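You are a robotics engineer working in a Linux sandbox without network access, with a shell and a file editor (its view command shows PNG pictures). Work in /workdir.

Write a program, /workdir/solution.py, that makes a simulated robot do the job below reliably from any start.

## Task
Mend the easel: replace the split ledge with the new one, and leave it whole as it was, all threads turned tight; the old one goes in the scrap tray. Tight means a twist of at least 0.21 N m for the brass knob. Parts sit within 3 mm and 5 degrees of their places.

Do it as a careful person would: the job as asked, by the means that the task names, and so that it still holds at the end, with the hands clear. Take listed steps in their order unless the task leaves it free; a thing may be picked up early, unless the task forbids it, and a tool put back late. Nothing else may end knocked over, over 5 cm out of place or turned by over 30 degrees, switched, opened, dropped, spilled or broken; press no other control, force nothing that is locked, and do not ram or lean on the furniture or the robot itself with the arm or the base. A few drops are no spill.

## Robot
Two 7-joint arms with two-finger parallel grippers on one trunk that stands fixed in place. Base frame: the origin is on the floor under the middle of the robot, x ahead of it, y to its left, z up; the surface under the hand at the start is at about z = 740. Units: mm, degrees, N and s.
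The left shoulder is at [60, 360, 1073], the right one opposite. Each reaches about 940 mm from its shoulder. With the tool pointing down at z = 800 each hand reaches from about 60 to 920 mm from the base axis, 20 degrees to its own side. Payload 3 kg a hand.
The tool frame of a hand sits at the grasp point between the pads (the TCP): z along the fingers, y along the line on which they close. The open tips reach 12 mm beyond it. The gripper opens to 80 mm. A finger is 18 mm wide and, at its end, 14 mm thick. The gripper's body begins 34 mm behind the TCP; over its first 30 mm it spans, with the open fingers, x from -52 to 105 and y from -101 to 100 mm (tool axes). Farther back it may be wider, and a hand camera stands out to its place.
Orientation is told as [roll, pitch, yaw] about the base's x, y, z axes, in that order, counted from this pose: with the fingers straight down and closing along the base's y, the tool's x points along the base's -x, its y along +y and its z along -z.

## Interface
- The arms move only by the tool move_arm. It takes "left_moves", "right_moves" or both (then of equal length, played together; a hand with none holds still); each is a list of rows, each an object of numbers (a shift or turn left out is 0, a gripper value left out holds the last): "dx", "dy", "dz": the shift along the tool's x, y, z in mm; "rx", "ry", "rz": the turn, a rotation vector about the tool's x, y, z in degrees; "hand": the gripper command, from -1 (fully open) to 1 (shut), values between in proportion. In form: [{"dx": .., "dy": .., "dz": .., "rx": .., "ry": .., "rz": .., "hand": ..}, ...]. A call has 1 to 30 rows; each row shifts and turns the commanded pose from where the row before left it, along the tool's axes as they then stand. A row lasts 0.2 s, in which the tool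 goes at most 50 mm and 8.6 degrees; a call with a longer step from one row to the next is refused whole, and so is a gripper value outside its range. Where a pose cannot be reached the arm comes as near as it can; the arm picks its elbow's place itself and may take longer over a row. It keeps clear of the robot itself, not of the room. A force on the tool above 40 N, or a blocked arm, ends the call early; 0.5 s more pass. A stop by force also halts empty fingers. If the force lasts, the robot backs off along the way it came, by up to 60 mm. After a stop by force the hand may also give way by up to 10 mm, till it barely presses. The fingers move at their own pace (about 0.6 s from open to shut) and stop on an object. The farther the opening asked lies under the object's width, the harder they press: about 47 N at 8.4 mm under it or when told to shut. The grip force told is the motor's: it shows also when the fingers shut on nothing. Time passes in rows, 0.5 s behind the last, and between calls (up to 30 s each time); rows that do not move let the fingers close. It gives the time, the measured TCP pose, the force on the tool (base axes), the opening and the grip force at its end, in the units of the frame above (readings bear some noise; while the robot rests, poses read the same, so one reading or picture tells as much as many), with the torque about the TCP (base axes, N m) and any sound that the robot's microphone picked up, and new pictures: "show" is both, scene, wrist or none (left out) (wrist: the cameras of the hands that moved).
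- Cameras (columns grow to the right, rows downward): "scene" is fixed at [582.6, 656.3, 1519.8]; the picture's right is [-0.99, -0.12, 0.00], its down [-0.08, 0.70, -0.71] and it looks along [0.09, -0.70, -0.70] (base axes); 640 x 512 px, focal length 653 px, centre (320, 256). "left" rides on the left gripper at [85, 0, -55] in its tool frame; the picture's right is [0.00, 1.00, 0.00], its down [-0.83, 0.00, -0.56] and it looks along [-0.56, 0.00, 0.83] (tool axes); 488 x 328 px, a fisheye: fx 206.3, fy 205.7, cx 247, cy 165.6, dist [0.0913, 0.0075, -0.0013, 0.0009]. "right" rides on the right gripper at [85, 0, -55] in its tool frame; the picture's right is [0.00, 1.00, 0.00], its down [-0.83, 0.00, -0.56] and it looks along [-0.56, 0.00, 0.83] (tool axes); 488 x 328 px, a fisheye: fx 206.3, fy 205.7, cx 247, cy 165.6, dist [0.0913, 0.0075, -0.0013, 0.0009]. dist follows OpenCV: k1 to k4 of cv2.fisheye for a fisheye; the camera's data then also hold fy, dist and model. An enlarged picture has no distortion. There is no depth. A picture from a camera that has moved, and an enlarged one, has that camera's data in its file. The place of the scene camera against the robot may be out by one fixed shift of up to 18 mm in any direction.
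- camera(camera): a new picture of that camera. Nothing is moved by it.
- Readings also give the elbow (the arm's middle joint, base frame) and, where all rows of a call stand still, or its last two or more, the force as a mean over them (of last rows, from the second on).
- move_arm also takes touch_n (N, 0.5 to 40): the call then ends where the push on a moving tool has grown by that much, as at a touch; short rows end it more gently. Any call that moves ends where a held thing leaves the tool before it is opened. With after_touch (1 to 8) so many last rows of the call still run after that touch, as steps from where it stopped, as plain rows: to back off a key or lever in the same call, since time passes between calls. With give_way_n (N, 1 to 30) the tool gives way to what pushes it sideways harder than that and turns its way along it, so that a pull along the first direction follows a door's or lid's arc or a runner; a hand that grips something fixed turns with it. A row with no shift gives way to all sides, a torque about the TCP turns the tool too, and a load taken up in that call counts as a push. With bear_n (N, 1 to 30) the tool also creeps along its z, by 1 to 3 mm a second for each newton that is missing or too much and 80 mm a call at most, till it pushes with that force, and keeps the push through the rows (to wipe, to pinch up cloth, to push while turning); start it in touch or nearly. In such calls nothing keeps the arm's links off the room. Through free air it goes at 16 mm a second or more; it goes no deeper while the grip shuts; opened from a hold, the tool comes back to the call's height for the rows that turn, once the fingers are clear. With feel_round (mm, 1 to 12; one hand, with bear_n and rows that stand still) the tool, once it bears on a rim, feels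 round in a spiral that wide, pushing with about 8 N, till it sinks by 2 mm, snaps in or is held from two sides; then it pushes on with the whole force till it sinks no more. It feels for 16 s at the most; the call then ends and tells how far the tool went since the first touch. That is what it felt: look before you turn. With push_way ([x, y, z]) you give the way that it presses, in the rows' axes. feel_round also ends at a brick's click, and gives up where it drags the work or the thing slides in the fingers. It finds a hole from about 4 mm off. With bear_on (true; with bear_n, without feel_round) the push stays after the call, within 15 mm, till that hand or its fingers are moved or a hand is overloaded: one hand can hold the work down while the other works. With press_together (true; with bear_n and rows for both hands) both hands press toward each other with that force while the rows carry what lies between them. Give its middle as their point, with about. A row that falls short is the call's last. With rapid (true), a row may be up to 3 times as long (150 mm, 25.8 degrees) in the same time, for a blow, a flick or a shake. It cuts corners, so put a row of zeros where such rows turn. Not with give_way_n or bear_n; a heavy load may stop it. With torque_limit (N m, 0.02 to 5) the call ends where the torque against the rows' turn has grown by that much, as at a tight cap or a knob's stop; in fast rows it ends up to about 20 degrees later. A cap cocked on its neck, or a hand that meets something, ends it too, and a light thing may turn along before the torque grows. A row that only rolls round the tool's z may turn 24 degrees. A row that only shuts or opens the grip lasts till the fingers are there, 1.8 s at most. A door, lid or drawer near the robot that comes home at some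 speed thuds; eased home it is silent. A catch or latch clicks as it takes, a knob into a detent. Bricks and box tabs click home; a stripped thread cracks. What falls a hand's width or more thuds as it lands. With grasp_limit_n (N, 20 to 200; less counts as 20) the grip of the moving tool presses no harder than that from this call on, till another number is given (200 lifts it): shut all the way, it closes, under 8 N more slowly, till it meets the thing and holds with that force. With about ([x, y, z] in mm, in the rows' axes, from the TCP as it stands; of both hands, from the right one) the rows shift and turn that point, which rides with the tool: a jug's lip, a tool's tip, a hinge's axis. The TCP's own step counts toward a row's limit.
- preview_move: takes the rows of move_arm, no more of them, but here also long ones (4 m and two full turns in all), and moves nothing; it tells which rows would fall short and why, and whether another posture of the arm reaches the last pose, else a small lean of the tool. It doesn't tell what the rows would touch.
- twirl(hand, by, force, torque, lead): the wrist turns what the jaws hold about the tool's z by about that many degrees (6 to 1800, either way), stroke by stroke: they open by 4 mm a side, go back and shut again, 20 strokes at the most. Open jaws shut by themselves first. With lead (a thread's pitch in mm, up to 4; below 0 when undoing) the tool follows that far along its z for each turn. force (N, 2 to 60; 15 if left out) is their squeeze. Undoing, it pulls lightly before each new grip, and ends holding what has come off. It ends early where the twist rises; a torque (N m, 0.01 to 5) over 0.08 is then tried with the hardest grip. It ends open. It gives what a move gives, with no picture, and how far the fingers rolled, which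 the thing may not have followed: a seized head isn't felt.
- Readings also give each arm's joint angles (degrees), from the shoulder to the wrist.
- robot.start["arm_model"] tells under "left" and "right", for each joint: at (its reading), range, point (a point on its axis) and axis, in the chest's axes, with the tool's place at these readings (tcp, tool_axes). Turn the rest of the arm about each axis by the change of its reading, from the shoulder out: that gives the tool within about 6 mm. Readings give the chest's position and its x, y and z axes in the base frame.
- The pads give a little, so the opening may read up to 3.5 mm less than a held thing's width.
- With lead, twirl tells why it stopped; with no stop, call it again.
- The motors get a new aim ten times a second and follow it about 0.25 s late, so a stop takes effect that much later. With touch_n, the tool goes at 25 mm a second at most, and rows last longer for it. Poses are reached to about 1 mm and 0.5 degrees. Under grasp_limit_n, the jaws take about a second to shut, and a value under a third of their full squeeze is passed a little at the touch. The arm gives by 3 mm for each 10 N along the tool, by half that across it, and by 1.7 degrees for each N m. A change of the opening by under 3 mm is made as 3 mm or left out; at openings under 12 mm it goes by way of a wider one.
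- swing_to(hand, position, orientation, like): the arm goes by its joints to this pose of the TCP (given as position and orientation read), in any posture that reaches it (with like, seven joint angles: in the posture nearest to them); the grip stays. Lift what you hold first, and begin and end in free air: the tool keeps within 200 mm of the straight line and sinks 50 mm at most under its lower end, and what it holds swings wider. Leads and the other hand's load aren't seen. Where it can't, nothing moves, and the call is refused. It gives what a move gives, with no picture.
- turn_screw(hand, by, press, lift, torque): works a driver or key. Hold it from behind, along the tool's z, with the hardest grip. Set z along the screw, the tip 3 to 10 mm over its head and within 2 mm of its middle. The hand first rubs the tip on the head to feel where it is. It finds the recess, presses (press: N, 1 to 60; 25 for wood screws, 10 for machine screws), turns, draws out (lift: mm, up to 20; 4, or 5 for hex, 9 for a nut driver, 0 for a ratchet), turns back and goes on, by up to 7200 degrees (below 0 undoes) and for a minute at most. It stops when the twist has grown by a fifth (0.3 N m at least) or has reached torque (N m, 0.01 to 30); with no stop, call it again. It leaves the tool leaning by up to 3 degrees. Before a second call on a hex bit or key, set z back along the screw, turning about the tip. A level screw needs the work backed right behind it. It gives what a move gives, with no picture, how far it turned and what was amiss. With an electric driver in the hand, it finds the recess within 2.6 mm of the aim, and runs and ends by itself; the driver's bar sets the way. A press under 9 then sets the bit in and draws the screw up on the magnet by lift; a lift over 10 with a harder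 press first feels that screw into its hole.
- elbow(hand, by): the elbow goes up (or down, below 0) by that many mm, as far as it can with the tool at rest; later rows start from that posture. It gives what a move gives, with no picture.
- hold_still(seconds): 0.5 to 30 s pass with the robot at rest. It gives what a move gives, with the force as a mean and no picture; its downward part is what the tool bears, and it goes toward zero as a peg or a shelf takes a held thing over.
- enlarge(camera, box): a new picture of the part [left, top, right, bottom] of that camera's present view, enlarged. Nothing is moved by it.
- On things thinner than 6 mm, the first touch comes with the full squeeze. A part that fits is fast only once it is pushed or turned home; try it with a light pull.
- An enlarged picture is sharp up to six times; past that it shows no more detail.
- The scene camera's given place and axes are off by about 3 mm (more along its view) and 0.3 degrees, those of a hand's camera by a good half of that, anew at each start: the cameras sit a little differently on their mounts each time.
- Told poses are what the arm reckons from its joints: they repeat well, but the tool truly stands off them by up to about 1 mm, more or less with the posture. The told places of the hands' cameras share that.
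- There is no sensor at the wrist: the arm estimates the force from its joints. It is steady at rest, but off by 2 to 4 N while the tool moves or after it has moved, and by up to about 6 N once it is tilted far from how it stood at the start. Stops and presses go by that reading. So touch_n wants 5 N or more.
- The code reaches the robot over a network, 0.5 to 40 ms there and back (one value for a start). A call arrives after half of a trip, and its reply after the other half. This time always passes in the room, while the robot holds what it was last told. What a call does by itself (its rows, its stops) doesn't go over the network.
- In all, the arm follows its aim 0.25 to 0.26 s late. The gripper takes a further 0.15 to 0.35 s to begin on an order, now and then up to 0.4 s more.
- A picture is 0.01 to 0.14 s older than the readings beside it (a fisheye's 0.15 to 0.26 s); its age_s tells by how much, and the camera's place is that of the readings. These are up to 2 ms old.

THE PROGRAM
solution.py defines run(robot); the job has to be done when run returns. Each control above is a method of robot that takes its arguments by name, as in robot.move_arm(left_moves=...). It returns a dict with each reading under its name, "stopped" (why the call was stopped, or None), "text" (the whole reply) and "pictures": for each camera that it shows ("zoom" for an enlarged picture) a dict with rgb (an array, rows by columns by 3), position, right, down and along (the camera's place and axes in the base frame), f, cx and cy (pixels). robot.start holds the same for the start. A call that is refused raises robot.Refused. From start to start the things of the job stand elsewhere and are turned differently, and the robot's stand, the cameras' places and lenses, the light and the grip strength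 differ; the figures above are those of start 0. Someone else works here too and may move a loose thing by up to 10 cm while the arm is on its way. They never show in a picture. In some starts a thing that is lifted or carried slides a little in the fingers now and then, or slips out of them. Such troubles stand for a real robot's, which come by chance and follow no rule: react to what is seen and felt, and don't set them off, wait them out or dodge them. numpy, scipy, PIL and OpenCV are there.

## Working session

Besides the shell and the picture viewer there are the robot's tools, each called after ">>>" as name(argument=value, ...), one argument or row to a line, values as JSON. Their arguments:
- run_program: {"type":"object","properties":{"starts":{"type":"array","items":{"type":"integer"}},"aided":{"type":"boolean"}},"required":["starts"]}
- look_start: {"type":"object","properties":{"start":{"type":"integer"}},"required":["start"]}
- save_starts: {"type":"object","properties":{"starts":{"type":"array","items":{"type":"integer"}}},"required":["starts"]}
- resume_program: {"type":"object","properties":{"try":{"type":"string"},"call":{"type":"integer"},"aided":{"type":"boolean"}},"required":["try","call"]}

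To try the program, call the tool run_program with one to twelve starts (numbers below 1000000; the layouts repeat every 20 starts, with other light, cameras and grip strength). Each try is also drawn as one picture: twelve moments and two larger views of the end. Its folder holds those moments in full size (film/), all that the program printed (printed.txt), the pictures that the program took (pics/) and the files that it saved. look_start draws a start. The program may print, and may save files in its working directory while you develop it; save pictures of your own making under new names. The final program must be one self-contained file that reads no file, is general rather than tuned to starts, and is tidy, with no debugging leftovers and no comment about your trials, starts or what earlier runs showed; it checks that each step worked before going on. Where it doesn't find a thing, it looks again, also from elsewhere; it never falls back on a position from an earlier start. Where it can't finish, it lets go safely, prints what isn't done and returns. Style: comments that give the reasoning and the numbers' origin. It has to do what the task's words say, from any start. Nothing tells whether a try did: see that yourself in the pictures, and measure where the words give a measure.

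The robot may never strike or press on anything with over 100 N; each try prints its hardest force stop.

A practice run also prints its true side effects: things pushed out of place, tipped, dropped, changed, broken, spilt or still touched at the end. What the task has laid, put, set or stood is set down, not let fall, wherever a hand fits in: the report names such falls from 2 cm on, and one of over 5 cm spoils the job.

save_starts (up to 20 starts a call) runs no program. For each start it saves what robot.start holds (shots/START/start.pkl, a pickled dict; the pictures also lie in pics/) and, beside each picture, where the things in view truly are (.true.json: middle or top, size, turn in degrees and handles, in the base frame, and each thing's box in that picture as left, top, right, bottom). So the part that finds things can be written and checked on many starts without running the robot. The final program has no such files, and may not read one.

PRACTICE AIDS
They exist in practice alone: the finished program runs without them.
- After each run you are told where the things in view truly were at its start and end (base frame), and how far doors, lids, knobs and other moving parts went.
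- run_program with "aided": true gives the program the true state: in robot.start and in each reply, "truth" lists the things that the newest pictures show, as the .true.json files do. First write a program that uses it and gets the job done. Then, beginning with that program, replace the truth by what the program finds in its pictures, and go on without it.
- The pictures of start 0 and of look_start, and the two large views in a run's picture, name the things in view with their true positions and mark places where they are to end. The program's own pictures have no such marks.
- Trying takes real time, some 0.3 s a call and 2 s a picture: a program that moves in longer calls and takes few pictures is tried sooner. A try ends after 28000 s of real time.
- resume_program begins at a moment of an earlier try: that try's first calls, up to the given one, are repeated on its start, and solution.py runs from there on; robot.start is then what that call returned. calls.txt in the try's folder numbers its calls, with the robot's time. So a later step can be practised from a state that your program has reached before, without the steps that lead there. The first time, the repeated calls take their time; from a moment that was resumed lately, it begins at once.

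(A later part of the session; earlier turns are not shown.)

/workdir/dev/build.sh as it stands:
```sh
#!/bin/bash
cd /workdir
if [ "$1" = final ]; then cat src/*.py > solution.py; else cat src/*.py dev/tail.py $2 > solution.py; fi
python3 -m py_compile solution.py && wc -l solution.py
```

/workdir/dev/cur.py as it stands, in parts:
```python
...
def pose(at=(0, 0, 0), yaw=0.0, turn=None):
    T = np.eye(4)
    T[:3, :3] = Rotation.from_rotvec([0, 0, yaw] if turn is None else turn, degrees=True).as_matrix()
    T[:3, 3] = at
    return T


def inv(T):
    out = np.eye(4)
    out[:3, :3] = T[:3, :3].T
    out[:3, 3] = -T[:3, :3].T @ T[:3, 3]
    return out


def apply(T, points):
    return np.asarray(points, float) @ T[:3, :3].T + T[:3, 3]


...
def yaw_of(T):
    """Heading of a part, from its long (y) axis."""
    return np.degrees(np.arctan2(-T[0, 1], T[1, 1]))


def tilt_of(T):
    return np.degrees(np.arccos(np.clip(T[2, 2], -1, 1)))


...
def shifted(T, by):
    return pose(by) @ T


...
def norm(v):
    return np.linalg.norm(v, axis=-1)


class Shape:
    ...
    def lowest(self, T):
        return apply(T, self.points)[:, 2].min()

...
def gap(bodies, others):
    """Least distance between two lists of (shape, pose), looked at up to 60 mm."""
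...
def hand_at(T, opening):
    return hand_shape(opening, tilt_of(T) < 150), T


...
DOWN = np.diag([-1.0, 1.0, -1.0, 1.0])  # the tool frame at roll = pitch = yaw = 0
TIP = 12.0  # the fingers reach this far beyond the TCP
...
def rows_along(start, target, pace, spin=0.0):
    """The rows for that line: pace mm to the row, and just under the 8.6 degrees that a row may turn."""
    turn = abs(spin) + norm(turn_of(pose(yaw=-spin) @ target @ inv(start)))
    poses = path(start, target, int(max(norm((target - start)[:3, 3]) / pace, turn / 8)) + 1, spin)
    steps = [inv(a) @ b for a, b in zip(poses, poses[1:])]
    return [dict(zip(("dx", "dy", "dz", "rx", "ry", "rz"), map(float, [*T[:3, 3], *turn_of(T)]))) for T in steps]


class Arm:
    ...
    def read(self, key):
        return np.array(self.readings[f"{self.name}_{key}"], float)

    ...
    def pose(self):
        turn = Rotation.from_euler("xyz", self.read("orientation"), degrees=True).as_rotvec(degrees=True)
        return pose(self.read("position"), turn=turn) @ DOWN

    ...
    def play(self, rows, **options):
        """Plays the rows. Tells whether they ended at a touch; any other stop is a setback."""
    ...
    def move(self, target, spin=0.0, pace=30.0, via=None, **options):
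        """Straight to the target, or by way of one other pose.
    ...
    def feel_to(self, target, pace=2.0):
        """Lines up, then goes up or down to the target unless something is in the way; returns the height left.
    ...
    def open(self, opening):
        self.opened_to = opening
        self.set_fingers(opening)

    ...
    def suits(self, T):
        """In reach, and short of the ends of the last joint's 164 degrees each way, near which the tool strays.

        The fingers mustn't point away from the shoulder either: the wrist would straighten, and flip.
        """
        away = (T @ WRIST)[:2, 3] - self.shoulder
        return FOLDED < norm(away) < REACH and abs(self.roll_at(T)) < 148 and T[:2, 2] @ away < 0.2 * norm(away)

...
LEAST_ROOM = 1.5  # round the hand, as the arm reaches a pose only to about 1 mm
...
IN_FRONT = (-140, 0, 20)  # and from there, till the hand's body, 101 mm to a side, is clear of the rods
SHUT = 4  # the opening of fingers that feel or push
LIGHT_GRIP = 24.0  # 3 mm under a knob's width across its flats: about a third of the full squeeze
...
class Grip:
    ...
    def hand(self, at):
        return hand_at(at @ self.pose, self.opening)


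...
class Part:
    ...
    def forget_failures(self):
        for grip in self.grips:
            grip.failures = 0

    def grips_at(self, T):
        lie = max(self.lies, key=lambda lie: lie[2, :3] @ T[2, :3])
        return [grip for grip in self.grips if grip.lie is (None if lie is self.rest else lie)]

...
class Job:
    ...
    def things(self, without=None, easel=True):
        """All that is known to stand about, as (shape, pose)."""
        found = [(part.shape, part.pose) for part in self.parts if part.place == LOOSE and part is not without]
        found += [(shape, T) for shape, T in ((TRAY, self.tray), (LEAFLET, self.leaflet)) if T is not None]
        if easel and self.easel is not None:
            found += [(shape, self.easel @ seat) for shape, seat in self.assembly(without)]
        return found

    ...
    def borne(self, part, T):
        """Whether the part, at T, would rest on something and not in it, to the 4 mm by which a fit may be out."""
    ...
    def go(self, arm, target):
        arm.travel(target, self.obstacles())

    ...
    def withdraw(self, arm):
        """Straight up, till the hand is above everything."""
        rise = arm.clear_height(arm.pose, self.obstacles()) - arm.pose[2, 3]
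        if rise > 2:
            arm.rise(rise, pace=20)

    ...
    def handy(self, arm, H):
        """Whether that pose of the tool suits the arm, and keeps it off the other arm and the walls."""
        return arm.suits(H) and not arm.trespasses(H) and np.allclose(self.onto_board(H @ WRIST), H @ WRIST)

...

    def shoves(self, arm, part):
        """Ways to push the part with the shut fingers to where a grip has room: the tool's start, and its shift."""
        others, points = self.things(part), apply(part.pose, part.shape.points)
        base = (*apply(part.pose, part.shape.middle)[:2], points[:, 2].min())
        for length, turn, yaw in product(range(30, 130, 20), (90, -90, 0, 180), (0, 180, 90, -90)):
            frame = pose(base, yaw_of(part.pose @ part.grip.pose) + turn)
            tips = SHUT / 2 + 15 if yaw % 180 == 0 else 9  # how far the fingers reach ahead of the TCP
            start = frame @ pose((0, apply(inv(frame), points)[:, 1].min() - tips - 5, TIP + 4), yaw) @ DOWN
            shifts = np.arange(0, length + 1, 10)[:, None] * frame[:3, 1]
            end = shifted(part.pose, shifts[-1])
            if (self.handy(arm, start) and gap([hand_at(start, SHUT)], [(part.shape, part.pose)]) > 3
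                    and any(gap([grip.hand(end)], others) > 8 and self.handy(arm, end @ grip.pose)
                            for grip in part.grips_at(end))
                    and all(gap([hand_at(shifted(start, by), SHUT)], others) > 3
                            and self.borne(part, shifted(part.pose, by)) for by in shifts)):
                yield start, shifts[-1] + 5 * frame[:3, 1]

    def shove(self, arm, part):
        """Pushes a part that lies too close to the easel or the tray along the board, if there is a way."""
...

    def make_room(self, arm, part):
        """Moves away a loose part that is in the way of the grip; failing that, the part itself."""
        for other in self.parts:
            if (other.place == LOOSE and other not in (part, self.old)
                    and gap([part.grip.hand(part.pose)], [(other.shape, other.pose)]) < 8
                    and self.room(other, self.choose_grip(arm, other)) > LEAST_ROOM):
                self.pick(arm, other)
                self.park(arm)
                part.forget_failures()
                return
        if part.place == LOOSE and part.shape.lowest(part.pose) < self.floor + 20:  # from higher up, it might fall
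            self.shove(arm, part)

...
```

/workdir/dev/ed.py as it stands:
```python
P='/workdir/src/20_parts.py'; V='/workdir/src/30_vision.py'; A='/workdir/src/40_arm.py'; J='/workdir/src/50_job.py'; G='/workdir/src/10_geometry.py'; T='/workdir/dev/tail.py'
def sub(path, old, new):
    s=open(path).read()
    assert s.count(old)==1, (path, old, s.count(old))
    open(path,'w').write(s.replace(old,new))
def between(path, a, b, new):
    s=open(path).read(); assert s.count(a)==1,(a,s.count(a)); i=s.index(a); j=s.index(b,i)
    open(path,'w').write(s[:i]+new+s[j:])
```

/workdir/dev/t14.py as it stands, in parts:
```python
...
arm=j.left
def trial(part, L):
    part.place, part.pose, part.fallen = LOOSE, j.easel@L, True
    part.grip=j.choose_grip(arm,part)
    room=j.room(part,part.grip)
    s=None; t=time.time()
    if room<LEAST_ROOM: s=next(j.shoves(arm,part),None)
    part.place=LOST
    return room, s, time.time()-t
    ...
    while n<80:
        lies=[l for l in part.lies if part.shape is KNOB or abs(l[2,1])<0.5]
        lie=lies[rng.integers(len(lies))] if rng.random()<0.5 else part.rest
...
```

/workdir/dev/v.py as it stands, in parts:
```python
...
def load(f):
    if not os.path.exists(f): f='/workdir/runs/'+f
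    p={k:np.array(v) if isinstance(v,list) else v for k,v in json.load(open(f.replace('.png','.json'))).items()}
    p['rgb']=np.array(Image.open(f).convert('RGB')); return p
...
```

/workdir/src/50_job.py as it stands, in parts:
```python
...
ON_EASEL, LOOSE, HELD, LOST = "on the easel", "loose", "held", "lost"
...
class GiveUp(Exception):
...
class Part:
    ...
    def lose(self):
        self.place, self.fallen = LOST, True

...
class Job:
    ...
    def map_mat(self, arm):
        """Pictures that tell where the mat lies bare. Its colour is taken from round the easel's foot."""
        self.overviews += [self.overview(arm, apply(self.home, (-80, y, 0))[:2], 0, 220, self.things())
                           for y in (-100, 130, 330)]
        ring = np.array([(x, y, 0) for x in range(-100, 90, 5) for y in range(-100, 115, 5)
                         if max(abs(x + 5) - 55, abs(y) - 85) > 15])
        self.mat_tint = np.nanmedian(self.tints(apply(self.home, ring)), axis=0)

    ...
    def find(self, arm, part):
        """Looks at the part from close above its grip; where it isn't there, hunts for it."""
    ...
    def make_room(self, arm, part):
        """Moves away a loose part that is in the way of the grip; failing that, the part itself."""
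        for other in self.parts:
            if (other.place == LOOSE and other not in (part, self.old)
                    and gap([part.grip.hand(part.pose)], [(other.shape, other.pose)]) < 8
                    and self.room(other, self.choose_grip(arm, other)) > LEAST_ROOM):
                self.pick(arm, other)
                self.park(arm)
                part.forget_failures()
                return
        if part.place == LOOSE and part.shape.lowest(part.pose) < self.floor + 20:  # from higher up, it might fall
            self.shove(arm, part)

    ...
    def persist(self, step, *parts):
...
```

```bash
cd /workdir/dev; cat > e29.py <<'EOF'
from ed import *
between(J, '    def shoves(self, arm, part):', '    def make_room(self, arm, part):', '''    def drags(self, arm, part):
        """Ways to drag the part to where a grip has room, shortest first: the tool's pose on its top, and the shift."""
        others, points = self.things(part), apply(part.pose, part.shape.points)
        top = pose((*apply(part.pose, part.shape.middle)[:2], points[:, 2].max() + TIP), yaw_of(self.easel))
        tools = [top @ pose(yaw=yaw) @ pose(turn=(0, lean, 0)) @ DOWN for lean in (0, -20) for yaw in (0, -90, 90, 180)]
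        for length, heading in product(range(30, 160, 30), range(0, 360, 45)):
            shifts = np.arange(0, length + 1, 15)[:, None] * (top @ pose(yaw=heading))[:3, 0]
            end = shifted(part.pose, shifts[-1])
            if (any(self.handy(arm, end @ grip.pose) and gap([grip.hand(end)], others) > 8
                    for grip in part.grips_at(end))
                    and all(self.borne(part, shifted(part.pose, by)) for by in shifts)):
                yield from ((H, shifts[-1]) for H in tools if self.handy(arm, H)
                            and all(gap([hand_at(shifted(H, by), SHUT)], others) > 3 for by in shifts))

    def drag_clear(self, arm, part):
        """Draws a part away from the easel or the tray with the shut fingers, which grip it better than the mat."""
        top, by = next(self.drags(arm, part), (None, None))
        if top is None:
            return
        arm.open(SHUT)
        self.go(arm, top)
        if arm.feel_to(shifted(top, (0, 0, 10)), pace=5) < 4 and arm.feel_to(shifted(top, (0, 0, -12))) > 1.5:
            arm.move(shifted(arm.pose, by), pace=4)
            part.pose = shifted(part.pose, by)
            part.forget_failures()
        self.withdraw(arm)
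        arm.open(80)

''')
sub(J, 'self.shove(arm, part)', 'self.drag_clear(arm, part)')
sub(J, 'fingers that feel or push', 'fingers that feel or drag')
EOF
python3 e29.py; cd ..; cat src/*.py > dev/cur.py; cd dev; sed -i 's/j.shoves/j.drags/' t14.py; time python3 t14.py; sed -n 816,860p ../runs/042_start15/log.txt | grep -v "HOLDER" | cut -c1-200
```

```text
   none canvas holder [-81. -22.  24.] -11 [ 1.  0. -0.] best room 4.7
   none canvas holder [-79. -19.  24.] 1 [ 1.  0. -0.] best room 2.3
canvas holder 80 no room 54 shovable 52 0.6
   none crown bar [-82. -13.  12.] 5 [-1.  0.  0.] best room 0.0
   none crown bar [-77.  -3.  12.] -3 [-1.  0.  0.] best room 0.0
crown bar 80 no room 62 shovable 60 0.5
   none left knob [-79. -35.  12.] -111 [0. 0. 1.] best room 0.0
   none left knob [-82.  53.  14.] -57 [0. 1. 0.] best room 0.0
   none left knob [-79. -12.  14.] -23 [0. 1. 0.] best room 0.0
   none left knob [-74.  21.  12.] 170 [0. 0. 1.] best room 0.0
   none left knob [-81. -12.  13.] 25 [0. 0. 1.] best room 0.0
   none left knob [-81.  21.  12.] 82 [0. 0. 1.] best room 0.0
left knob 80 no room 35 shovable 29 1.0
0.0 [[ -1.    0.    0.  -86.3]
 [  0.    1.    0.   29. ]
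 [  0.    0.   -1.   33.7]
 [  0.    0.    0.    1. ]] [1.33226763e-14 6.00000000e+01 0.00000000e+00] 0.15226387977600098
== recover left canvas holder
== check_seat left canvas holder
#415 727s l put_on/lower_onto_seat/line_up/pick_squarely/pick/reach_round/find/recover/check_seat/see_easel/go_to_look/go/travel/move  [474.1  32.8 937.8] [  0.    0.2 -89.4] F[ 0.   0.6 -0.7] Tz 0.04
#416 728s l put_on/lower_onto_seat/line_up/pick_squarely/pick/reach_round/find/recover/check_seat/see_easel/go_to_look/go/travel/move  [ 543.7   33.9 1014.3] [ -0.1   0.2 -89.4] F[-0.5  0.3 -0.7] Tz 0
#417 look left [165, 23, 371, 230] put_on/lower_onto_seat/line_up/pick_squarely/pick/reach_round/find/recover/check_seat/see_easel/examine/look
      fit v417 EASEL [573.05  33.82 749.4 ] [0.   0.   0.63] share 0.27 moved [-0.83  0.    0.  ]
      fit v417 EASEL [574.4   33.89 749.4 ] [0.   0.   3.01] share 0.22 moved [-0.48 -0.93  0.  ]
      fit v417 EASEL [572.17  34.42 749.4 ] [0.   0.   1.36] share 0.32 moved [ 0.29 -0.39  0.  ]
#418 733s l put_on/lower_onto_seat/line_up/pick_squarely/pick/reach_round/find/recover/check_seat/see_easel/go_to_look/go/travel/move  [ 602.2   33.9 1014. ] [  0.2  -0.1 -89. ] F[-0.6  0.1  0.1] Tz 0
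#419 look left [105, 21, 313, 228] put_on/lower_onto_seat/line_up/pick_squarely/pick/reach_round/find/recover/check_seat/see_easel/examine/look
      fit v419 EASEL [573.43  34.62 749.4 ] [0.   0.   0.84] share 0.30 moved [1.26 0.2  0.  ]
      fit v419 EASEL [573.44  34.62 749.4 ] [0.   0.   0.84] share 0.30 moved [-0.73  0.2   0.  ]
      fit v419 EASEL [573.81  38.94 749.4 ] [0.   0.   1.09] share 0.26 moved [-0.36  0.52  0.  ]
   off inf
#420 738s l put_on/lower_onto_seat/line_up/pick_squarely/pick/reach_round/find/recover/guesses/perches/see_easel/go_to_look/go/travel/move  [ 543.3   33.9 1014.9] [ -0.2  -0.1 -88.9] F[0.4 0.6 0.3] Tz
#421 look left [165, 22, 371, 228] put_on/lower_onto_seat/line_up/pick_squarely/pick/reach_round/find/recover/guesses/perches/see_easel/examine/look
      fit v421 EASEL [573.94  32.04 749.4 ] [0.  0.  0.6] share 0.49 moved [ 0.51 -2.58  0.  ]
      fit v421 EASEL [573.82  33.68 749.4 ] [0.   0.   0.33] share 0.45 moved [0.39 0.06 0.  ]
      fit v421 EASEL [574.73  33.35 749.4 ] [0.   0.   2.88] share 0.21 moved [-1.71 -0.27  0.  ]
real	0m30.573s
user	0m30.661s
sys	0m0.076s
```

```bash
cd /workdir; cat > dev/x_res15.py <<'EOF'


# test harness: resumes 042_start15 after the holder's slip
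class _Rob:
    def __init__(self, robot, start): self._r, self.start = robot, start
    def __getattr__(self, k): return getattr(self._r, k)
def _run0(robot):
    start = _pickle.load(open('/workdir/shots/15/start.pkl', 'rb'))
    j = Job(_Rob(robot, start)); j.left.readings.update({k: v for k, v in robot.start.items() if k != 'pictures'})
    j.left.camera_error = pose((-1.53, 0.13, 0.27), turn=(-0.09, -0.13, 0)); j.right.camera_error = pose((-0.58, 2.14, 2.48), turn=(0.09, -0.02, 0))
    j.left.calibrated = j.right.calibrated = True
    j.home = pose((572.74, 34.51, 749.4), 0.09); j.easel = pose((573.8, 33.7, 749.4), 0.4); j.left.midline = j.right.midline = 34.5
    j.tray = pose((468.6, -199.6, 749.4))
    for p, T in ((j.knobs[0], pose((581.3, 415.8, 749.4))), (j.knobs[1], pose((501.6, 415.6, 749.4))), (j.crown, pose((411.7, 195.1, 749.4))), (j.old, pose((483, -199, 752)))):
        p.place, p.pose = LOOSE, T
    j.new.place = ON_EASEL
    j.holder.pose = pose((485, 33, 917)); j.holder.lose()
    j.left.open(66)
    j.map_mat(j.left)
    for part in j.holder,:
        j.persist(j.put_on, part)
    # friction with the other parts, by a drag without need
    room0 = Job.room
    for part in j.crown, j.knobs[0], j.knobs[1]:
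        j.find(j.left, part); before = part.pose
        j.drag_clear(j.left, part); want = part.pose
        j.find(j.left, part)
        print('DRAG', part.name, (want - before)[:3, 3], (part.pose - before)[:3, 3], tilt_of(part.pose))
EOF
dev/build.sh dev dev/x_res15.py
```

```text
1881 solution.py
```

>>> resume_program(
  try="042_start15",
  call=414,
)

```text
start 15: the program crashed; ended at 3673 s after 581 calls; force stops 0; side effects: none; picture: runs/043_start15/film.png
truly, at the start (base frame, mm): new ledge middle [588.0, 208.0, 760.0], turned -39.0 degrees; little canvas middle [553.0, 35.0, 844.0], turned -90.0 degrees; canvas holder middle [561.0, 35.0, 892.0], turned -90.0 degrees; crown bar middle [572.0, 35.0, 927.0], turned -90.0 degrees; brass knob middle [572.0, 90.0, 945.0], turned -90.0 degrees; brass knob middle [572.0, -20.0, 945.0], turned -90.0 degrees; split ledge middle [561.0, 35.0, 796.0], turned -90.0 degrees; easel scrap top [467.0, -200.0, 753.0], turned -90.0 degrees
truly, at the end (base frame, mm): new ledge middle [562.0, 34.0, 796.0], turned -89.0 degrees; little canvas middle [554.0, 35.0, 844.0], turned -89.0 degrees; canvas holder middle [482.0, 73.0, 756.0], turned -89.0 degrees; crown bar middle [412.0, 195.0, 755.0], turned -90.0 degrees; brass knob middle [581.0, 415.0, 761.0], turned 167.0 degrees; brass knob middle [502.0, 416.0, 761.0], turned -7.0 degrees; split ledge middle [473.0, -200.0, 764.0], turned -90.0 degrees; easel scrap top [467.0, -201.0, 753.0], turned -90.0 degrees; repair job board middle [527.0, 34.0, 744.0], turned -90.0 degrees; easel foot middle [567.0, 34.0, 845.0], turned -89.0 degrees; scrap tray middle [467.0, -201.0, 763.0], turned -90.0 degrees; leaflet middle [910.0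, 68.0, 873.0], turned -89.0 degrees
c canvas holder 1 0.76 loo [-88, 32, 7] [-0.1, -0.0, 1.0] #94
Trying again: the hand had no room at the canvas holder.
rec canvas holder 1 0.72 loo [-88, 33, 8] [-0.1, 0.0, 1.0] #118
Trying again: the hand had no room at the canvas holder.
rec canvas holder 1 0.78 loo [-87, 34, 7] [-0.1, -0.0, 1.0] #142
Trying again: the hand had no room at the canvas holder.
rec canvas holder 1 0.8 loo [-89, 33, 8] [-0.1, -0.0, 1.0] #166
Trying again: the hand had no room at the canvas holder.
rec canvas holder 1 0.71 loo [-89, 36, 8] [-0.1, -0.0, 1.0] #190
Trying again: the hand had no room at the canvas holder.
rec canvas holder 4 0.79 loo [-89, 34, 8] [-0.1, -0.0, 1.0] #235
Trying again: the hand had no room at the canvas holder.
rec canvas holder 3 0.68 loo [-89, 36, 7] [-0.1, 0.0, 1.0] #271
Trying again: the hand had no room at the canvas holder.
rec canvas holder 7 0.67 loo [-90, 37, 8] [-0.1, -0.0, 1.0] #329
Trying again: the hand had no room at the canvas holder.
rec canvas holder 38 0.64 loo [-90, 38, 8] [-0.1, 0.0, 1.0] #571
real 4452 cpu 2213 calls 581 offs [inf, inf, inf, inf, inf, inf, inf, inf, inf, inf, inf, inf]
Traceback (most recent call last):
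  File "solution.py", line 1851, in run
    try: _run0(robot)
         ~~~~~^^^^^^^
  File "solution.py", line 1874, in _run0
    j.persist(j.put_on, part)
    ~~~~~~~~~^^^^^^^^^^^^^^^^
  File "solution.py", line 1738, in persist
    return step(*parts)
  File "solution.py", line 1831, in _wrapped
    _S['ret'] = None; _S['ret'] = ret = f(self, *a, **k); return ret
                                        ~^^^^^^^^^^^^^^^
  File "solution.py", line 1692, in put_on
    self.lower_onto_seat(arm, part)
    ~~~~~~~~~~~~~~~~~~~~^^^^^^^^^^^
  File "solution.py", line 1678, in lower_onto_seat
    target = self.line_up(arm, part)
  File "solution.py", line 1636, in line_up
    self.pick_squarely(arm, part)
    ~~~~~~~~~~~~~~~~~~^^^^^^^^^^^
  File "solution.py", line 1463, in pick_squarely
    self.pick(arm, part)
    ~~~~~~~~~^^^^^^^^^^^
  File "solution.py", line 1456, in pick
    self.reach_round(arm, part)
    ~~~~~~~~~~~~~~~~^^^^^^^^^^^
  File "solution.py", line 1388, in reach_round
    raise Setback(f"the hand had no room at the {part.name}")
<run_path>.Setback: the hand had no room at the canvas holder
```

```bash
cd /workdir; grep "drag_clear" runs/043_start15/log.txt | head -12 | sed 's/put_on.*drag_clear/drag_clear/' | cut -c1-200
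```

```text
#21 808s l drag_clear/open/set_fingers  [488.6  59.2 887.2] [-0.2  0.3  0. ] F[0.9 0.6 1.2] Tz -0.13 w4.6 g0.1 q7 39  
#22 809s l drag_clear/go/travel/move  [486.1  60.  866.3] [ 0.1 -0.1  0.5] F[0.7 0.4 1. ] Tz 0.22 w4.6 g0.0 q7 41  
#23 812s l drag_clear/feel_to/move {'touch_n': 6.0} [486.4  60.7 793.1] [ 0.1 -0.1  0.5] F[-1.2  0.8  1.1] Tz 0.27 w4.6 g0.1 q7 44  
#24 815s l drag_clear/feel_to/move {'touch_n': 6.0} [485.7  59.9 780.6] [ 0.1 -0.1  1. ] F[-1.  -0.2  0.8] Tz 0.27 w4.6 g0.0 q7 46 STOP stopped in row 10 (left hand): the force on the tool changed by 
#25 816s l drag_clear/feel_to/move {'touch_n': 6.0} [486.   60.3 780.5] [-0.2  0.4  0.5] F[-1.1  0.2  0.7] Tz 0.21 w4.6 g0.9 q7 45 STOP stopped in row 4 (left hand): the force on the tool changed by a
#26 820s l drag_clear/move  [485.4 120.4 780.8] [-0.2  0.3  0.5] F[-0.4 -1.2  1. ] Tz 0.17 w4.6 g0.0 q7 40  
#27 822s l drag_clear/withdraw/rise/move  [485.4 119.9 866.4] [-0.2  0.3  0.5] F[-0.3  0.3 -0.8] Tz 0.17 w4.6 g0.0 q7 34  
#28 823s l drag_clear/open/set_fingers  [485.4 119.9 866.3] [-0.2  0.3  0.5] F[-0.5  0.3 -0.8] Tz 0.17 w80.1 g0.0 q7 34  
#46 911s l drag_clear/open/set_fingers  [488.   61.2 888. ] [0.3 0.1 0. ] F[-1.1 -0.5  1. ] Tz 0.05 w4.1 g0.0 q7 43  
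#47 912s l drag_clear/go/travel/move  [485.7  63.1 866.2] [-0.1 -0.2  0.5] F[-0.3  0.4  1.4] Tz 0.17 w4.1 g0.1 q7 45  
#48 916s l drag_clear/feel_to/move {'touch_n': 6.0} [485.3  62.7 793.3] [0.3 0.1 0. ] F[-0.1  1.   1.4] Tz 0.19 w4.1 g0.0 q7 50  
#49 918s l drag_clear/feel_to/move {'touch_n': 6.0} [485.9  63.3 780.6] [-0.1 -0.2  0.5] F[0.8 0.7 0.3] Tz 0.16 w4.1 g0.1 q7 52 STOP stopped in row 11 (left hand): the force on the tool changed by as 
```

```bash
cd /workdir/dev; cat > e30.py <<'EOF'
from ed import *
sub(J, '''            arm.move(shifted(arm.pose, by), pace=4)
''', '''            pressed = shifted(arm.pose, (0, 0, -3))  # about 10 N
            arm.move(shifted(pressed, by), pace=4, via=pressed)
''')
EOF
python3 e30.py; cd ..; python3 - <<'EOF'
s=open('dev/x_res15.py').read()
i=s.index("    for part in j.holder,:")
s=s[:i]+'''    j.holder.place, j.holder.pose = LOOSE, j.easel @ pose((-77, 28, 0)) @ j.holder.rest
    def lost(*a): raise GiveUp('lost')
    j.recover = lost
    for part in j.holder, j.crown, j.knobs[0]:
        try:
            j.find(j.left, part); before = part.pose
            j.drag_clear(j.left, part); want = part.pose
            print('DRAG', part.name, (want - before)[:3, 3])
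            j.find(j.left, part)
            print('  got', (part.pose - before)[:3, 3], tilt_of(part.pose), yaw_of(part.pose) - yaw_of(before))
        except (GiveUp, Setback) as e: print('  failed', e); part.place = LOST
'''
open('dev/x_res15.py','w').write(s)
EOF
dev/build.sh dev dev/x_res15.py
```

```text
1884 solution.py
```

>>> resume_program(
  try="042_start15",
  call=414,
)

```text
start 15: the program ran to its end; ended at 806 s after 44 calls; force stops 1, the hardest at 40 N; side effects: none; picture: runs/044_start15/film.png
truly, at the start (base frame, mm): new ledge middle [588.0, 208.0, 760.0], turned -39.0 degrees; little canvas middle [553.0, 35.0, 844.0], turned -90.0 degrees; canvas holder middle [561.0, 35.0, 892.0], turned -90.0 degrees; crown bar middle [572.0, 35.0, 927.0], turned -90.0 degrees; brass knob middle [572.0, 90.0, 945.0], turned -90.0 degrees; brass knob middle [572.0, -20.0, 945.0], turned -90.0 degrees; split ledge middle [561.0, 35.0, 796.0], turned -90.0 degrees; easel scrap top [467.0, -200.0, 753.0], turned -90.0 degrees
truly, at the end (base frame, mm): new ledge middle [562.0, 34.0, 796.0], turned -89.0 degrees; little canvas middle [554.0, 35.0, 844.0], turned -89.0 degrees; canvas holder middle [485.0, 107.0, 756.0], turned -91.0 degrees; crown bar middle [412.0, 195.0, 755.0], turned -90.0 degrees; brass knob middle [596.0, 417.0, 762.0], turned 138.0 degrees; split ledge middle [473.0, -200.0, 764.0], turned -90.0 degrees; easel scrap top [467.0, -200.0, 753.0], turned -90.0 degrees; scrap tray middle [467.0, -200.0, 763.0], turned -90.0 degrees; easel foot middle [567.0, 34.0, 845.0], turned -89.0 degrees; repair job board middle [527.0, 35.0, 744.0], turned -90.0 degrees
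DRAG canvas holder [-0.42 60.    0.  ]
  got [-0.71 45.52 -1.95] 8.484409791065355 -2.527354731068013
  failed the left arm stopped: stopped in row 4 (left hand): the force on the tool passed its limit at 40 N (the readings are from after the stop); the commanded pose is now the measured one
DRAG left knob [30.    0.21  0.  ]
  failed lost
real 91 cpu 11 calls 44 offs None
```

```bash
cd /workdir; cat runs/044_start15/log.txt | grep -v "fit \|ends" | cut -c1-200 | sed -n 12,70p
```

```text
#12 743s l drag_clear/go/travel/move  [486.5  61.  929.7] [-0.2  0.1  0.1] F[-0.7  0.1  1.6] Tz 0.19 w4.6 g0.1 q7 37  
#13 744s l drag_clear/go/travel/move  [486.   61.2 866.9] [-0.2  0.2  0.5] F[-1.  -0.7  0.4] Tz 0.25 w4.6 g0.0 q7 40  
#14 748s l drag_clear/feel_to/move {'touch_n': 6.0} [486.9  61.3 795.1] [ 0.2 -0.2  0.5] F[-0.8  0.3  1.7] Tz 0.21 w4.6 g0.1 q7 45  
#15 751s l drag_clear/feel_to/move {'touch_n': 6.0} [486.   60.7 780.9] [ 0.1 -0.2  0.4] F[-0.9  0.1  1.2] Tz 0.04 w4.6 g0.0 q7 46 STOP stopped in row 10 (left hand): the force on the tool changed by 
#16 752s l drag_clear/feel_to/move {'touch_n': 6.0} [486.   60.8 780.8] [-0.2  0.2  0.5] F[-1.   0.5  0.9] Tz 0.02 w4.6 g0.0 q7 45 STOP stopped in row 4 (left hand): the force on the tool changed by a
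#17 756s l drag_clear/move  [485.9 117.8 780.7] [-0.2  0.1  0.4] F[-1.4 -5.7  7. ] Tz 0.22 w3.9 g0.1 q7 39  
#18 758s l drag_clear/withdraw/rise/move  [485.8 120.2 863.8] [-0.2  0.1  0.5] F[ 0.   0.5 -0.8] Tz 0.03 w4.6 g0.1 q7 34  
#19 759s l drag_clear/open/set_fingers  [485.7 120.1 863.7] [-0.2  0.2  0.4] F[-0.1  0.6 -0.7] Tz 0.03 w80.1 g0.0 q7 34  
#20 760s l find/go_to_look/go/travel/move  [485.9 119.6 866. ] [-0.2  0.2  0.4] F[-0.1  0.2 -0.1] Tz 0.11 w80.1 g0.1 q7 34  
#21 764s l find/go_to_look/go/travel/move  [487.5 155.7 866.9] [ -0.1   0.1 -88.9] F[ 0.8 -1.3  0.4] Tz 0.09 w80.1 g0.1 q7 -57  
#22 764s l find/go_to_look/go/travel/move  [485.7 156.  843.3] [ -0.1   0.2 -88.4] F[-0.9  0.4  0.8] Tz 0.09 w80.1 g0.1 q7 -54  
#23 look left [161, 85, 334, 258] find/examine/look
#24 772s l find/go_to_look/go/travel/move  [412.4 235.1 832.5] [  0.3  -0.2 -89.8] F[ 0.4 -0.4 -0.6] Tz 0.07 w80.1 g0.0 q7 -67  
#25 look left [163, 94, 330, 260] find/examine/look
#26 774s l drag_clear/open/set_fingers  [412.2 235.1 832.6] [  0.3  -0.2 -89.8] F[ 0.3 -0.4 -0.5] Tz 0.07 w4.1 g0.0 q7 -67  
#27 777s l drag_clear/go/travel/move  [411.6 194.1 810.7] [0.2 0.2 0.5] F[-0.8  1.1  0.8] Tz 0.19 w4.1 g0.1 q7 32  
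#28 779s l drag_clear/feel_to/move {'touch_n': 6.0} [412.6 194.7 783.7] [-0.1 -0.2  0.4] F[-1.   0.2  1.9] Tz 0.32 w4.1 g0.1 q7 35  
#29 781s l drag_clear/feel_to/move {'touch_n': 6.0} [412.9 194.4 773.3] [-0.1 -0.2  0.5] F[0.1 0.1 2.2] Tz 0.3 w4.1 g0.0 q7 36 STOP stopped in row 8 (left hand): the force on the tool changed by as mu
#30 782s l drag_clear/feel_to/move {'touch_n': 6.0} [412.3 193.5 773.3] [ 0.2  0.2 -0.1] F[0.1 0.4 0.9] Tz 0.18 w4.1 g0.0 q7 36 STOP stopped in row 4 (left hand): the force on the tool changed by as m
#31 784s l drag_clear/move  [415.8 193.  773.6] [0.2 0.2 0. ] F[0.1 0.7 3.4] Tz 0.07 w4.1 g0.2 q7 35 STOP stopped in row 4 (left hand): the force on the tool passed its limit at 40 N (the readings are
#32 785s l find/go_to_look/go/travel/move  [415.4 193.5 810.5] [0.2 0.2 0. ] F[-0.8 -0.6 -0.3] Tz -0.01 w4.1 g0.1 q7 31  
#33 788s l find/go_to_look/go/travel/move  [581.9 415.7 839. ] [ -0.2  -0.2 -90.3] F[ 0.1 -0.5  0.3] Tz -0.07 w4.1 g0.0 q7 -87  
#34 look left [206, 118, 289, 201] find/examine/look
#35 789s l drag_clear/open/set_fingers  [581.9 415.6 839. ] [ -0.2  -0.2 -90.2] F[ 0.  -0.6  0.3] Tz -0.07 w4.1 g0.2 q7 -87  
#36 792s l drag_clear/go/travel/move  [582.  414.6 811.3] [ 0.1 -0.2  0.7] F[-0.8  0.6  1.2] Tz 0.03 w4.1 g0.0 q7 -4  
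#37 794s l drag_clear/feel_to/move {'touch_n': 6.0} [581.9 414.6 795.7] [ 0.1 -0.2  0.1] F[-1.5  0.4  2.4] Tz 0.11 w4.1 g0.0 q7 -5  
#38 796s l drag_clear/feel_to/move {'touch_n': 6.0} [581.8 414.7 786.4] [-0.3  0.2  0.6] F[-1.4  0.2  2. ] Tz 0.22 w4.1 g0.1 q7 -5 STOP stopped in row 8 (left hand): the force on the tool changed by a
#39 798s l drag_clear/feel_to/move {'touch_n': 6.0} [581.9 414.5 786.5] [ 0.1 -0.2  0.1] F[-1.5  0.7  1.4] Tz 0.22 w4.1 g0.0 q7 -5 STOP stopped in row 4 (left hand): the force on the tool changed by a
#40 800s l drag_clear/move  [611.3 414.6 783.8] [ 0.1 -0.2  0.1] F[-1.6  1.8  1.8] Tz 0.15 w4.1 g0.0 q7 -5  
#41 801s l drag_clear/withdraw/rise/move  [611.2 414.3 810.8] [ 0.1 -0.2  0.1] F[-1.2  0.2 -0.9] Tz 0.07 w4.1 g0.0 q7 -5  
#42 803s l drag_clear/open/set_fingers  [611.2 414.3 810.8] [ 0.1 -0.2  0.1] F[-1.3  0.3 -0.7] Tz 0.07 w80.1 g0.1 q7 -5  
#43 806s l find/go_to_look/go/travel/move  [613.  415.  838.9] [ -0.4   0.1 -89.7] F[-1.2  0.2 -0.3] Tz 0.14 w80.1 g0.0 q7 -85  
#44 look left [206, 119, 288, 201] find/examine/look
```

```bash
cd /workdir/dev; cat > e31.py <<'EOF'
from ed import *
sub(J, '''            pressed = shifted(arm.pose, (0, 0, -3))  # about 10 N
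            arm.move(shifted(pressed, by), pace=4, via=pressed)
            part.pose = shifted(part.pose, by)
''', '''            arm.play([{}] * 6 + rows_along(arm.pose, shifted(arm.pose, by), 4), bear_n=8)
            part.pose, part.fallen = shifted(part.pose, by), True  # a knob may have toppled
''')
sub(J, '''        if part.place == LOOSE and part.shape.lowest(part.pose) < self.floor + 20:  # from higher up, it might fall
''', '''        if part.place == LOOSE and apply(part.pose, part.shape.points)[:, 2].max() < self.floor + 55:  # else it might fall
''')
EOF
python3 e31.py; cd ..; awk 'length>120' src/*.py; dev/build.sh dev dev/x_res15.py
```

```text
        if part.place == LOOSE and apply(part.pose, part.shape.points)[:, 2].max() < self.floor + 55:  # else it might fall
1883 solution.py
```

>>> resume_program(
  try="042_start15",
  call=414,
)

```text
start 15: the program ran to its end; ended at 804 s after 43 calls; force stops 2, the hardest at 40 N; side effects: none; picture: runs/045_start15/film.png
truly, at the start (base frame, mm): new ledge middle [588.0, 208.0, 760.0], turned -39.0 degrees; little canvas middle [553.0, 35.0, 844.0], turned -90.0 degrees; canvas holder middle [561.0, 35.0, 892.0], turned -90.0 degrees; crown bar middle [572.0, 35.0, 927.0], turned -90.0 degrees; brass knob middle [572.0, 90.0, 945.0], turned -90.0 degrees; brass knob middle [572.0, -20.0, 945.0], turned -90.0 degrees; split ledge middle [561.0, 35.0, 796.0], turned -90.0 degrees; easel scrap top [467.0, -200.0, 753.0], turned -90.0 degrees
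truly, at the end (base frame, mm): new ledge middle [562.0, 34.0, 796.0], turned -89.0 degrees; little canvas middle [554.0, 35.0, 844.0], turned -89.0 degrees; canvas holder middle [485.0, 88.0, 756.0], turned -89.0 degrees; crown bar middle [412.0, 195.0, 755.0], turned -91.0 degrees; brass knob middle [581.0, 415.0, 761.0], turned 167.0 degrees; split ledge middle [473.0, -200.0, 764.0], turned -90.0 degrees; easel scrap top [467.0, -200.0, 753.0], turned -90.0 degrees; scrap tray middle [467.0, -200.0, 763.0], turned -90.0 degrees; easel foot middle [567.0, 34.0, 845.0], turned -89.0 degrees; repair job board middle [527.0, 35.0, 744.0], turned -90.0 degrees
DRAG canvas holder [-0.42 60.    0.  ]
  failed lost
  failed the left arm stopped: stopped in row 8 (left hand): the force on the tool passed its limit at 40 N (the readings are from after the stop); the commanded pose is now the measured one
  failed the left arm stopped: stopped in row 9 (left hand): the force on the tool passed its limit at 40 N (the readings are from after the stop); the commanded pose is now the measured one
real 89 cpu 9 calls 43 offs None
```

```bash
cd /workdir/dev; cat > e32.py <<'EOF'
from ed import *
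between(J, '    def drags(self, arm, part):', '    def make_room(self, arm, part):', '''    def pushes(self, arm, part):
        """Ways to push the part to where a grip has room, shortest first: the shut hand behind it, and the shift."""
        others, points = self.things(part), apply(part.pose, part.shape.points)
        base = (*apply(part.pose, part.shape.middle)[:2], points[:, 2].min())
        for length, turn in product(range(30, 160, 30), (90, -90, 0, 180)):
            frame = pose(base, yaw_of(part.pose @ part.grip.pose) + turn)
            shifts = np.arange(0, length + 1, 15)[:, None] * frame[:3, 1]
            end = shifted(part.pose, shifts[-1])
            if not (any(self.handy(arm, end @ grip.pose) and gap([grip.hand(end)], others) > 8
                        for grip in part.grips_at(end))
                    and all(self.borne(part, shifted(part.pose, by)) for by in shifts)):
                continue
            behind = apply(inv(frame), points)[:, 1].min() - SHUT / 2 - 19  # a finger is 15 mm thick
            for lean, yaw in product((0, -20), (0, 180)):
                H = frame @ pose((0, behind, 18), yaw) @ pose(turn=(0, lean, 0)) @ DOWN
                # So low down, the hand may begin 50 mm farther into the other arm's half.
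                if (self.handy(arm, shifted(H, (0, 50 * arm.side, 0))) and arm.suits(H)
                        and all(gap([hand_at(shifted(H, by), SHUT)], others) > LEAST_ROOM for by in shifts)):
                    yield H, shifts[-1]

    def push_clear(self, arm, part):
        """Pushes a part that lies too close to the easel or the tray along the board, if there is a way."""
        start, by = next(self.pushes(arm, part), (None, None))
        if start is None:
            return
        arm.open(SHUT)
        self.go(arm, start)
        if arm.feel_to(shifted(start, (0, 0, 8)), pace=5) < 4 and arm.feel_to(start) < 2.5:
            arm.feel_to(shifted(start, by * (1 + 4 / norm(by))), pace=5)
            arm.move(shifted(arm.pose, -4 * by / norm(by)))
            part.pose, part.fallen = shifted(part.pose, (arm.pose - start)[:3, 3]), True  # it may have toppled
            part.forget_failures()
        self.withdraw(arm)
        arm.open(80)

''')
sub(J, 'self.drag_clear(arm, part)', 'self.push_clear(arm, part)')
sub(J, 'fingers that feel or drag', 'fingers that feel or push')
sub(J, '''        if part.place == LOOSE and apply(part.pose, part.shape.points)[:, 2].max() < self.floor + 55:  # else it might fall
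''', '''        top = apply(part.pose, part.shape.points)[:, 2].max() - self.floor
        if part.place == LOOSE and top < 45:  # it passes under the gripper's body, and can't fall far
''')
EOF
python3 e32.py; cd ..; cat src/*.py > dev/cur.py; cd dev; sed -i 's/j.drags/j.pushes/' t14.py; sed -i 's/lies=\[l for l in part.lies if/lies=[l for l in part.lies if apply(l,part.shape.points)[:,2].max()<45 if/' t14.py; time python3 t14.py
```

```text
   none canvas holder [ 86. -37.  12.] 2 [-0.4  0.   0.9] best room 0.0
   none canvas holder [ 76. -41.  11.] -1 [-0.  0. -1.] best room 0.0
   none canvas holder [-109.   -6.   11.] -15 [-0.  0. -1.] best room 0.0
   none canvas holder [ 81. -27.  11.] -2 [-0.  0. -1.] best room 0.0
   none canvas holder [ 96. -41.  11.] 6 [-0.  0. -1.] best room 3.0
   none canvas holder [-112.  -25.    7.] -19 [-0.2  0.   1. ] best room 0.0
   none canvas holder [-108.    4.   11.] 6 [-0.  0. -1.] best room 0.0
   none canvas holder [-130.  -39.    7.] -8 [-0.2  0.   1. ] best room 0.0
   none canvas holder [-104.  -14.    7.] -11 [-0.2  0.   1. ] best room 0.0
   none canvas holder [-114.  -28.   12.] 15 [-0.4  0.   0.9] best room 0.0
   none canvas holder [-113.  -18.   12.] -23 [-0.4  0.   0.9] best room 0.0
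   none canvas holder [-120.  -20.    7.] -14 [-0.2  0.   1. ] best room 0.0
   none canvas holder [ 82. -54.   7.] 6 [-0.2  0.   1. ] best room 0.0
   none canvas holder [-105.  -32.   12.] -15 [-0.4  0.   0.9] best room 0.0
   none canvas holder [ 89. -31.  12.] -5 [-0.4  0.   0.9] best room 0.0
   none canvas holder [-119.  -25.    7.] 20 [-0.2  0.   1. ] best room 0.0
canvas holder 80 no room 57 shovable 41 0.4
   none crown bar [-97. -37.   6.] -3 [0. 0. 1.] best room 0.0
   none crown bar [58. 53. 12.] 3 [-1.  0.  0.] best room 2.3
   none crown bar [-101.   -2.    6.] -17 [0. 0. 1.] best room 0.0
   none crown bar [-96. -39.   6.] 21 [0. 0. 1.] best room 0.0
   none crown bar [-117.  -38.    6.] 5 [0. 0. 1.] best room 0.0
   none crown bar [ 92. -38.   6.] 10 [0. 0. 1.] best room 0.0
   none crown bar [-82. -13.  12.] 5 [-1.  0.  0.] best room 0.0
   none crown bar [-77.  -3.  12.] -3 [-1.  0.  0.] best room 0.0
   none crown bar [ 82. -46.   6.] -18 [0. 0. 1.] best room 0.0
   none crown bar [69. 42.  6.] -5 [0. 0. 1.] best room 0.0
   none crown bar [-89. -47.  12.] 30 [ 1.  0. -0.] best room 0.0
   none crown bar [ 87. -49.   6.] -22 [0. 0. 1.] best room 0.0
   none crown bar [83. 56. 12.] 36 [-1.  0.  0.] best room 11.2
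   none crown bar [88. -3. 12.] 21 [ 1.  0. -0.] best room 15.6
   none crown bar [ 79. -32.  12.] 16 [-1.  0.  0.] best room 9.6
   none crown bar [-75.  96.  12.] 7 [-1.  0.  0.] best room 48.6
   none crown bar [-102.   -9.    6.] -12 [0. 0. 1.] best room 0.0
   none crown bar [ 66. -24.   6.] -2 [0. 0. 1.] best room 0.0
   none crown bar [-89.  80.  12.] 16 [-1.  0.  0.] best room 38.5
   none crown bar [-79.  80.  12.] -2 [ 1.  0. -0.] best room 29.0
   none crown bar [-117.  -37.    6.] -7 [0. 0. 1.] best room 0.0
   none crown bar [-95. -41.   6.] 6 [0. 0. 1.] best room 0.0
   none crown bar [-120.  -37.   12.] 29 [-1.  0.  0.] best room 18.1
   none crown bar [-89.   5.   6.] 8 [0. 0. 1.] best room 0.0
   none crown bar [77.  6. 12.] 17 [-1.  0.  0.] best room 1.4
   none crown bar [-103.   29.    6.] 17 [0. 0. 1.] best room 0.0
   none crown bar [-85. -17.   6.] -10 [0. 0. 1.] best room 0.0
   none crown bar [-104.   -6.    6.] 24 [0. 0. 1.] best room 0.0
   none crown bar [-98. -32.  12.] -7 [-1.  0.  0.] best room 0.0
   none crown bar [-99. -42.   6.] 4 [0. 0. 1.] best room 0.0
   none crown bar [-92.  27.  12.] 15 [-1.  0.  0.] best room 12.3
   none crown bar [-87.   4.   6.] 11 [0. 0. 1.] best room 0.0
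   none crown bar [-85. -46.  12.] -5 [-1.  0.  0.] best room 0.0
   none crown bar [-92. -28.   6.] -14 [0. 0. 1.] best room 0.0
   none crown bar [-85. -13.  12.] -6 [ 1.  0. -0.] best room 0.0
   none crown bar [-110.  -38.    6.] 17 [0. 0. 1.] best room 0.0
   none crown bar [70. 25. 12.] -6 [ 1.  0. -0.] best room 0.0
   none crown bar [-108.  -37.   12.] -15 [-1.  0.  0.] best room 0.0
crown bar 80 no room 62 shovable 24 0.6
   none left knob [ 65. -40.  12.] -115 [0. 0. 1.] best room 0.0
   none left knob [ 21. 108.  14.] -43 [0. 1. 0.] best room 0.0
   none left knob [66. 38. 12.] 117 [ 0.  0. -1.] best room 0.0
   none left knob [76.  2. 13.] -20 [0.  0.9 0.5] best room 0.0
   none left knob [-79. -35.  12.] -111 [0. 0. 1.] best room 0.0
   none left knob [-84.  24.  12.] -122 [ 0.  0. -1.] best room 4.7
   none left knob [-36. 103.  13.] -147 [0. 0. 1.] best room 0.0
   none left knob [68. 43. 13.] 143 [0.  0.9 0.5] best room 0.0
   none left knob [ -8. 116.  13.] -56 [0.  0.9 0.5] best room 0.0
   none left knob [ 65. -32.  12.] 24 [0. 0. 1.] best room 0.0
   none left knob [-35. 103.  13.] -149 [0.  0.9 0.5] best room 0.0
   none left knob [-85. -45.  12.] -17 [0. 0. 1.] best room 0.0
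   none left knob [-84. -10.  13.] -147 [0.  0.9 0.5] best room 0.0
   none left knob [-12. 109.  13.] 104 [0.  0.9 0.5] best room 0.0
   none left knob [ 25. 108.  13.] 45 [0. 0. 1.] best room 5.0
   none left knob [-83. -35.  14.] -51 [0. 1. 0.] best room 0.0
   none left knob [-82.  53.  14.] -57 [0. 1. 0.] best room 0.0
   none left knob [-79. -12.  14.] -23 [0. 1. 0.] best room 0.0
   none left knob [79. 69. 14.] -34 [0. 1. 0.] best room 0.0
   none left knob [64. 62. 13.] 140 [0.  0.9 0.5] best room 0.0
   none left knob [-90.  63.  14.] 101 [0. 1. 0.] best room 0.6
   none left knob [-83.  41.  12.] -54 [0. 0. 1.] best room 1.3
   none left knob [-29. 102.  13.] 74 [0.  0.9 0.5] best room 0.0
   none left knob [-74.  21.  12.] 170 [0. 0. 1.] best room 0.0
   none left knob [-74.  80.  14.] -29 [0. 1. 0.] best room 0.0
   none left knob [-81. -12.  13.] 25 [0. 0. 1.] best room 0.0
   none left knob [70. 13. 13.] 162 [0.  0.9 0.5] best room 0.0
   none left knob [-84. -49.  14.] -120 [0. 1. 0.] best room 0.0
   none left knob [-81.  21.  12.] 82 [0. 0. 1.] best room 0.0
   none left knob [ 13. 103.  13.] -112 [0. 0. 1.] best room 0.0
   none left knob [ 23. 113.  14.] -150 [0. 1. 0.] best room 1.6
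   none left knob [-37. 105.  12.] -36 [0. 0. 1.] best room 0.0
left knob 80 no room 36 shovable 4 0.9
0.0 [[ -1.   -0.    0.  -86.3]
 [ -0.    1.    0.  -64. ]
 [  0.    0.   -1.   18. ]
 [  0.    0.    0.    1. ]] [-1.48815723e-14  6.00000000e+01  0.00000000e+00] 0.07704448699951172
real	0m49.566s
user	0m49.566s
sys	0m0.124s
```

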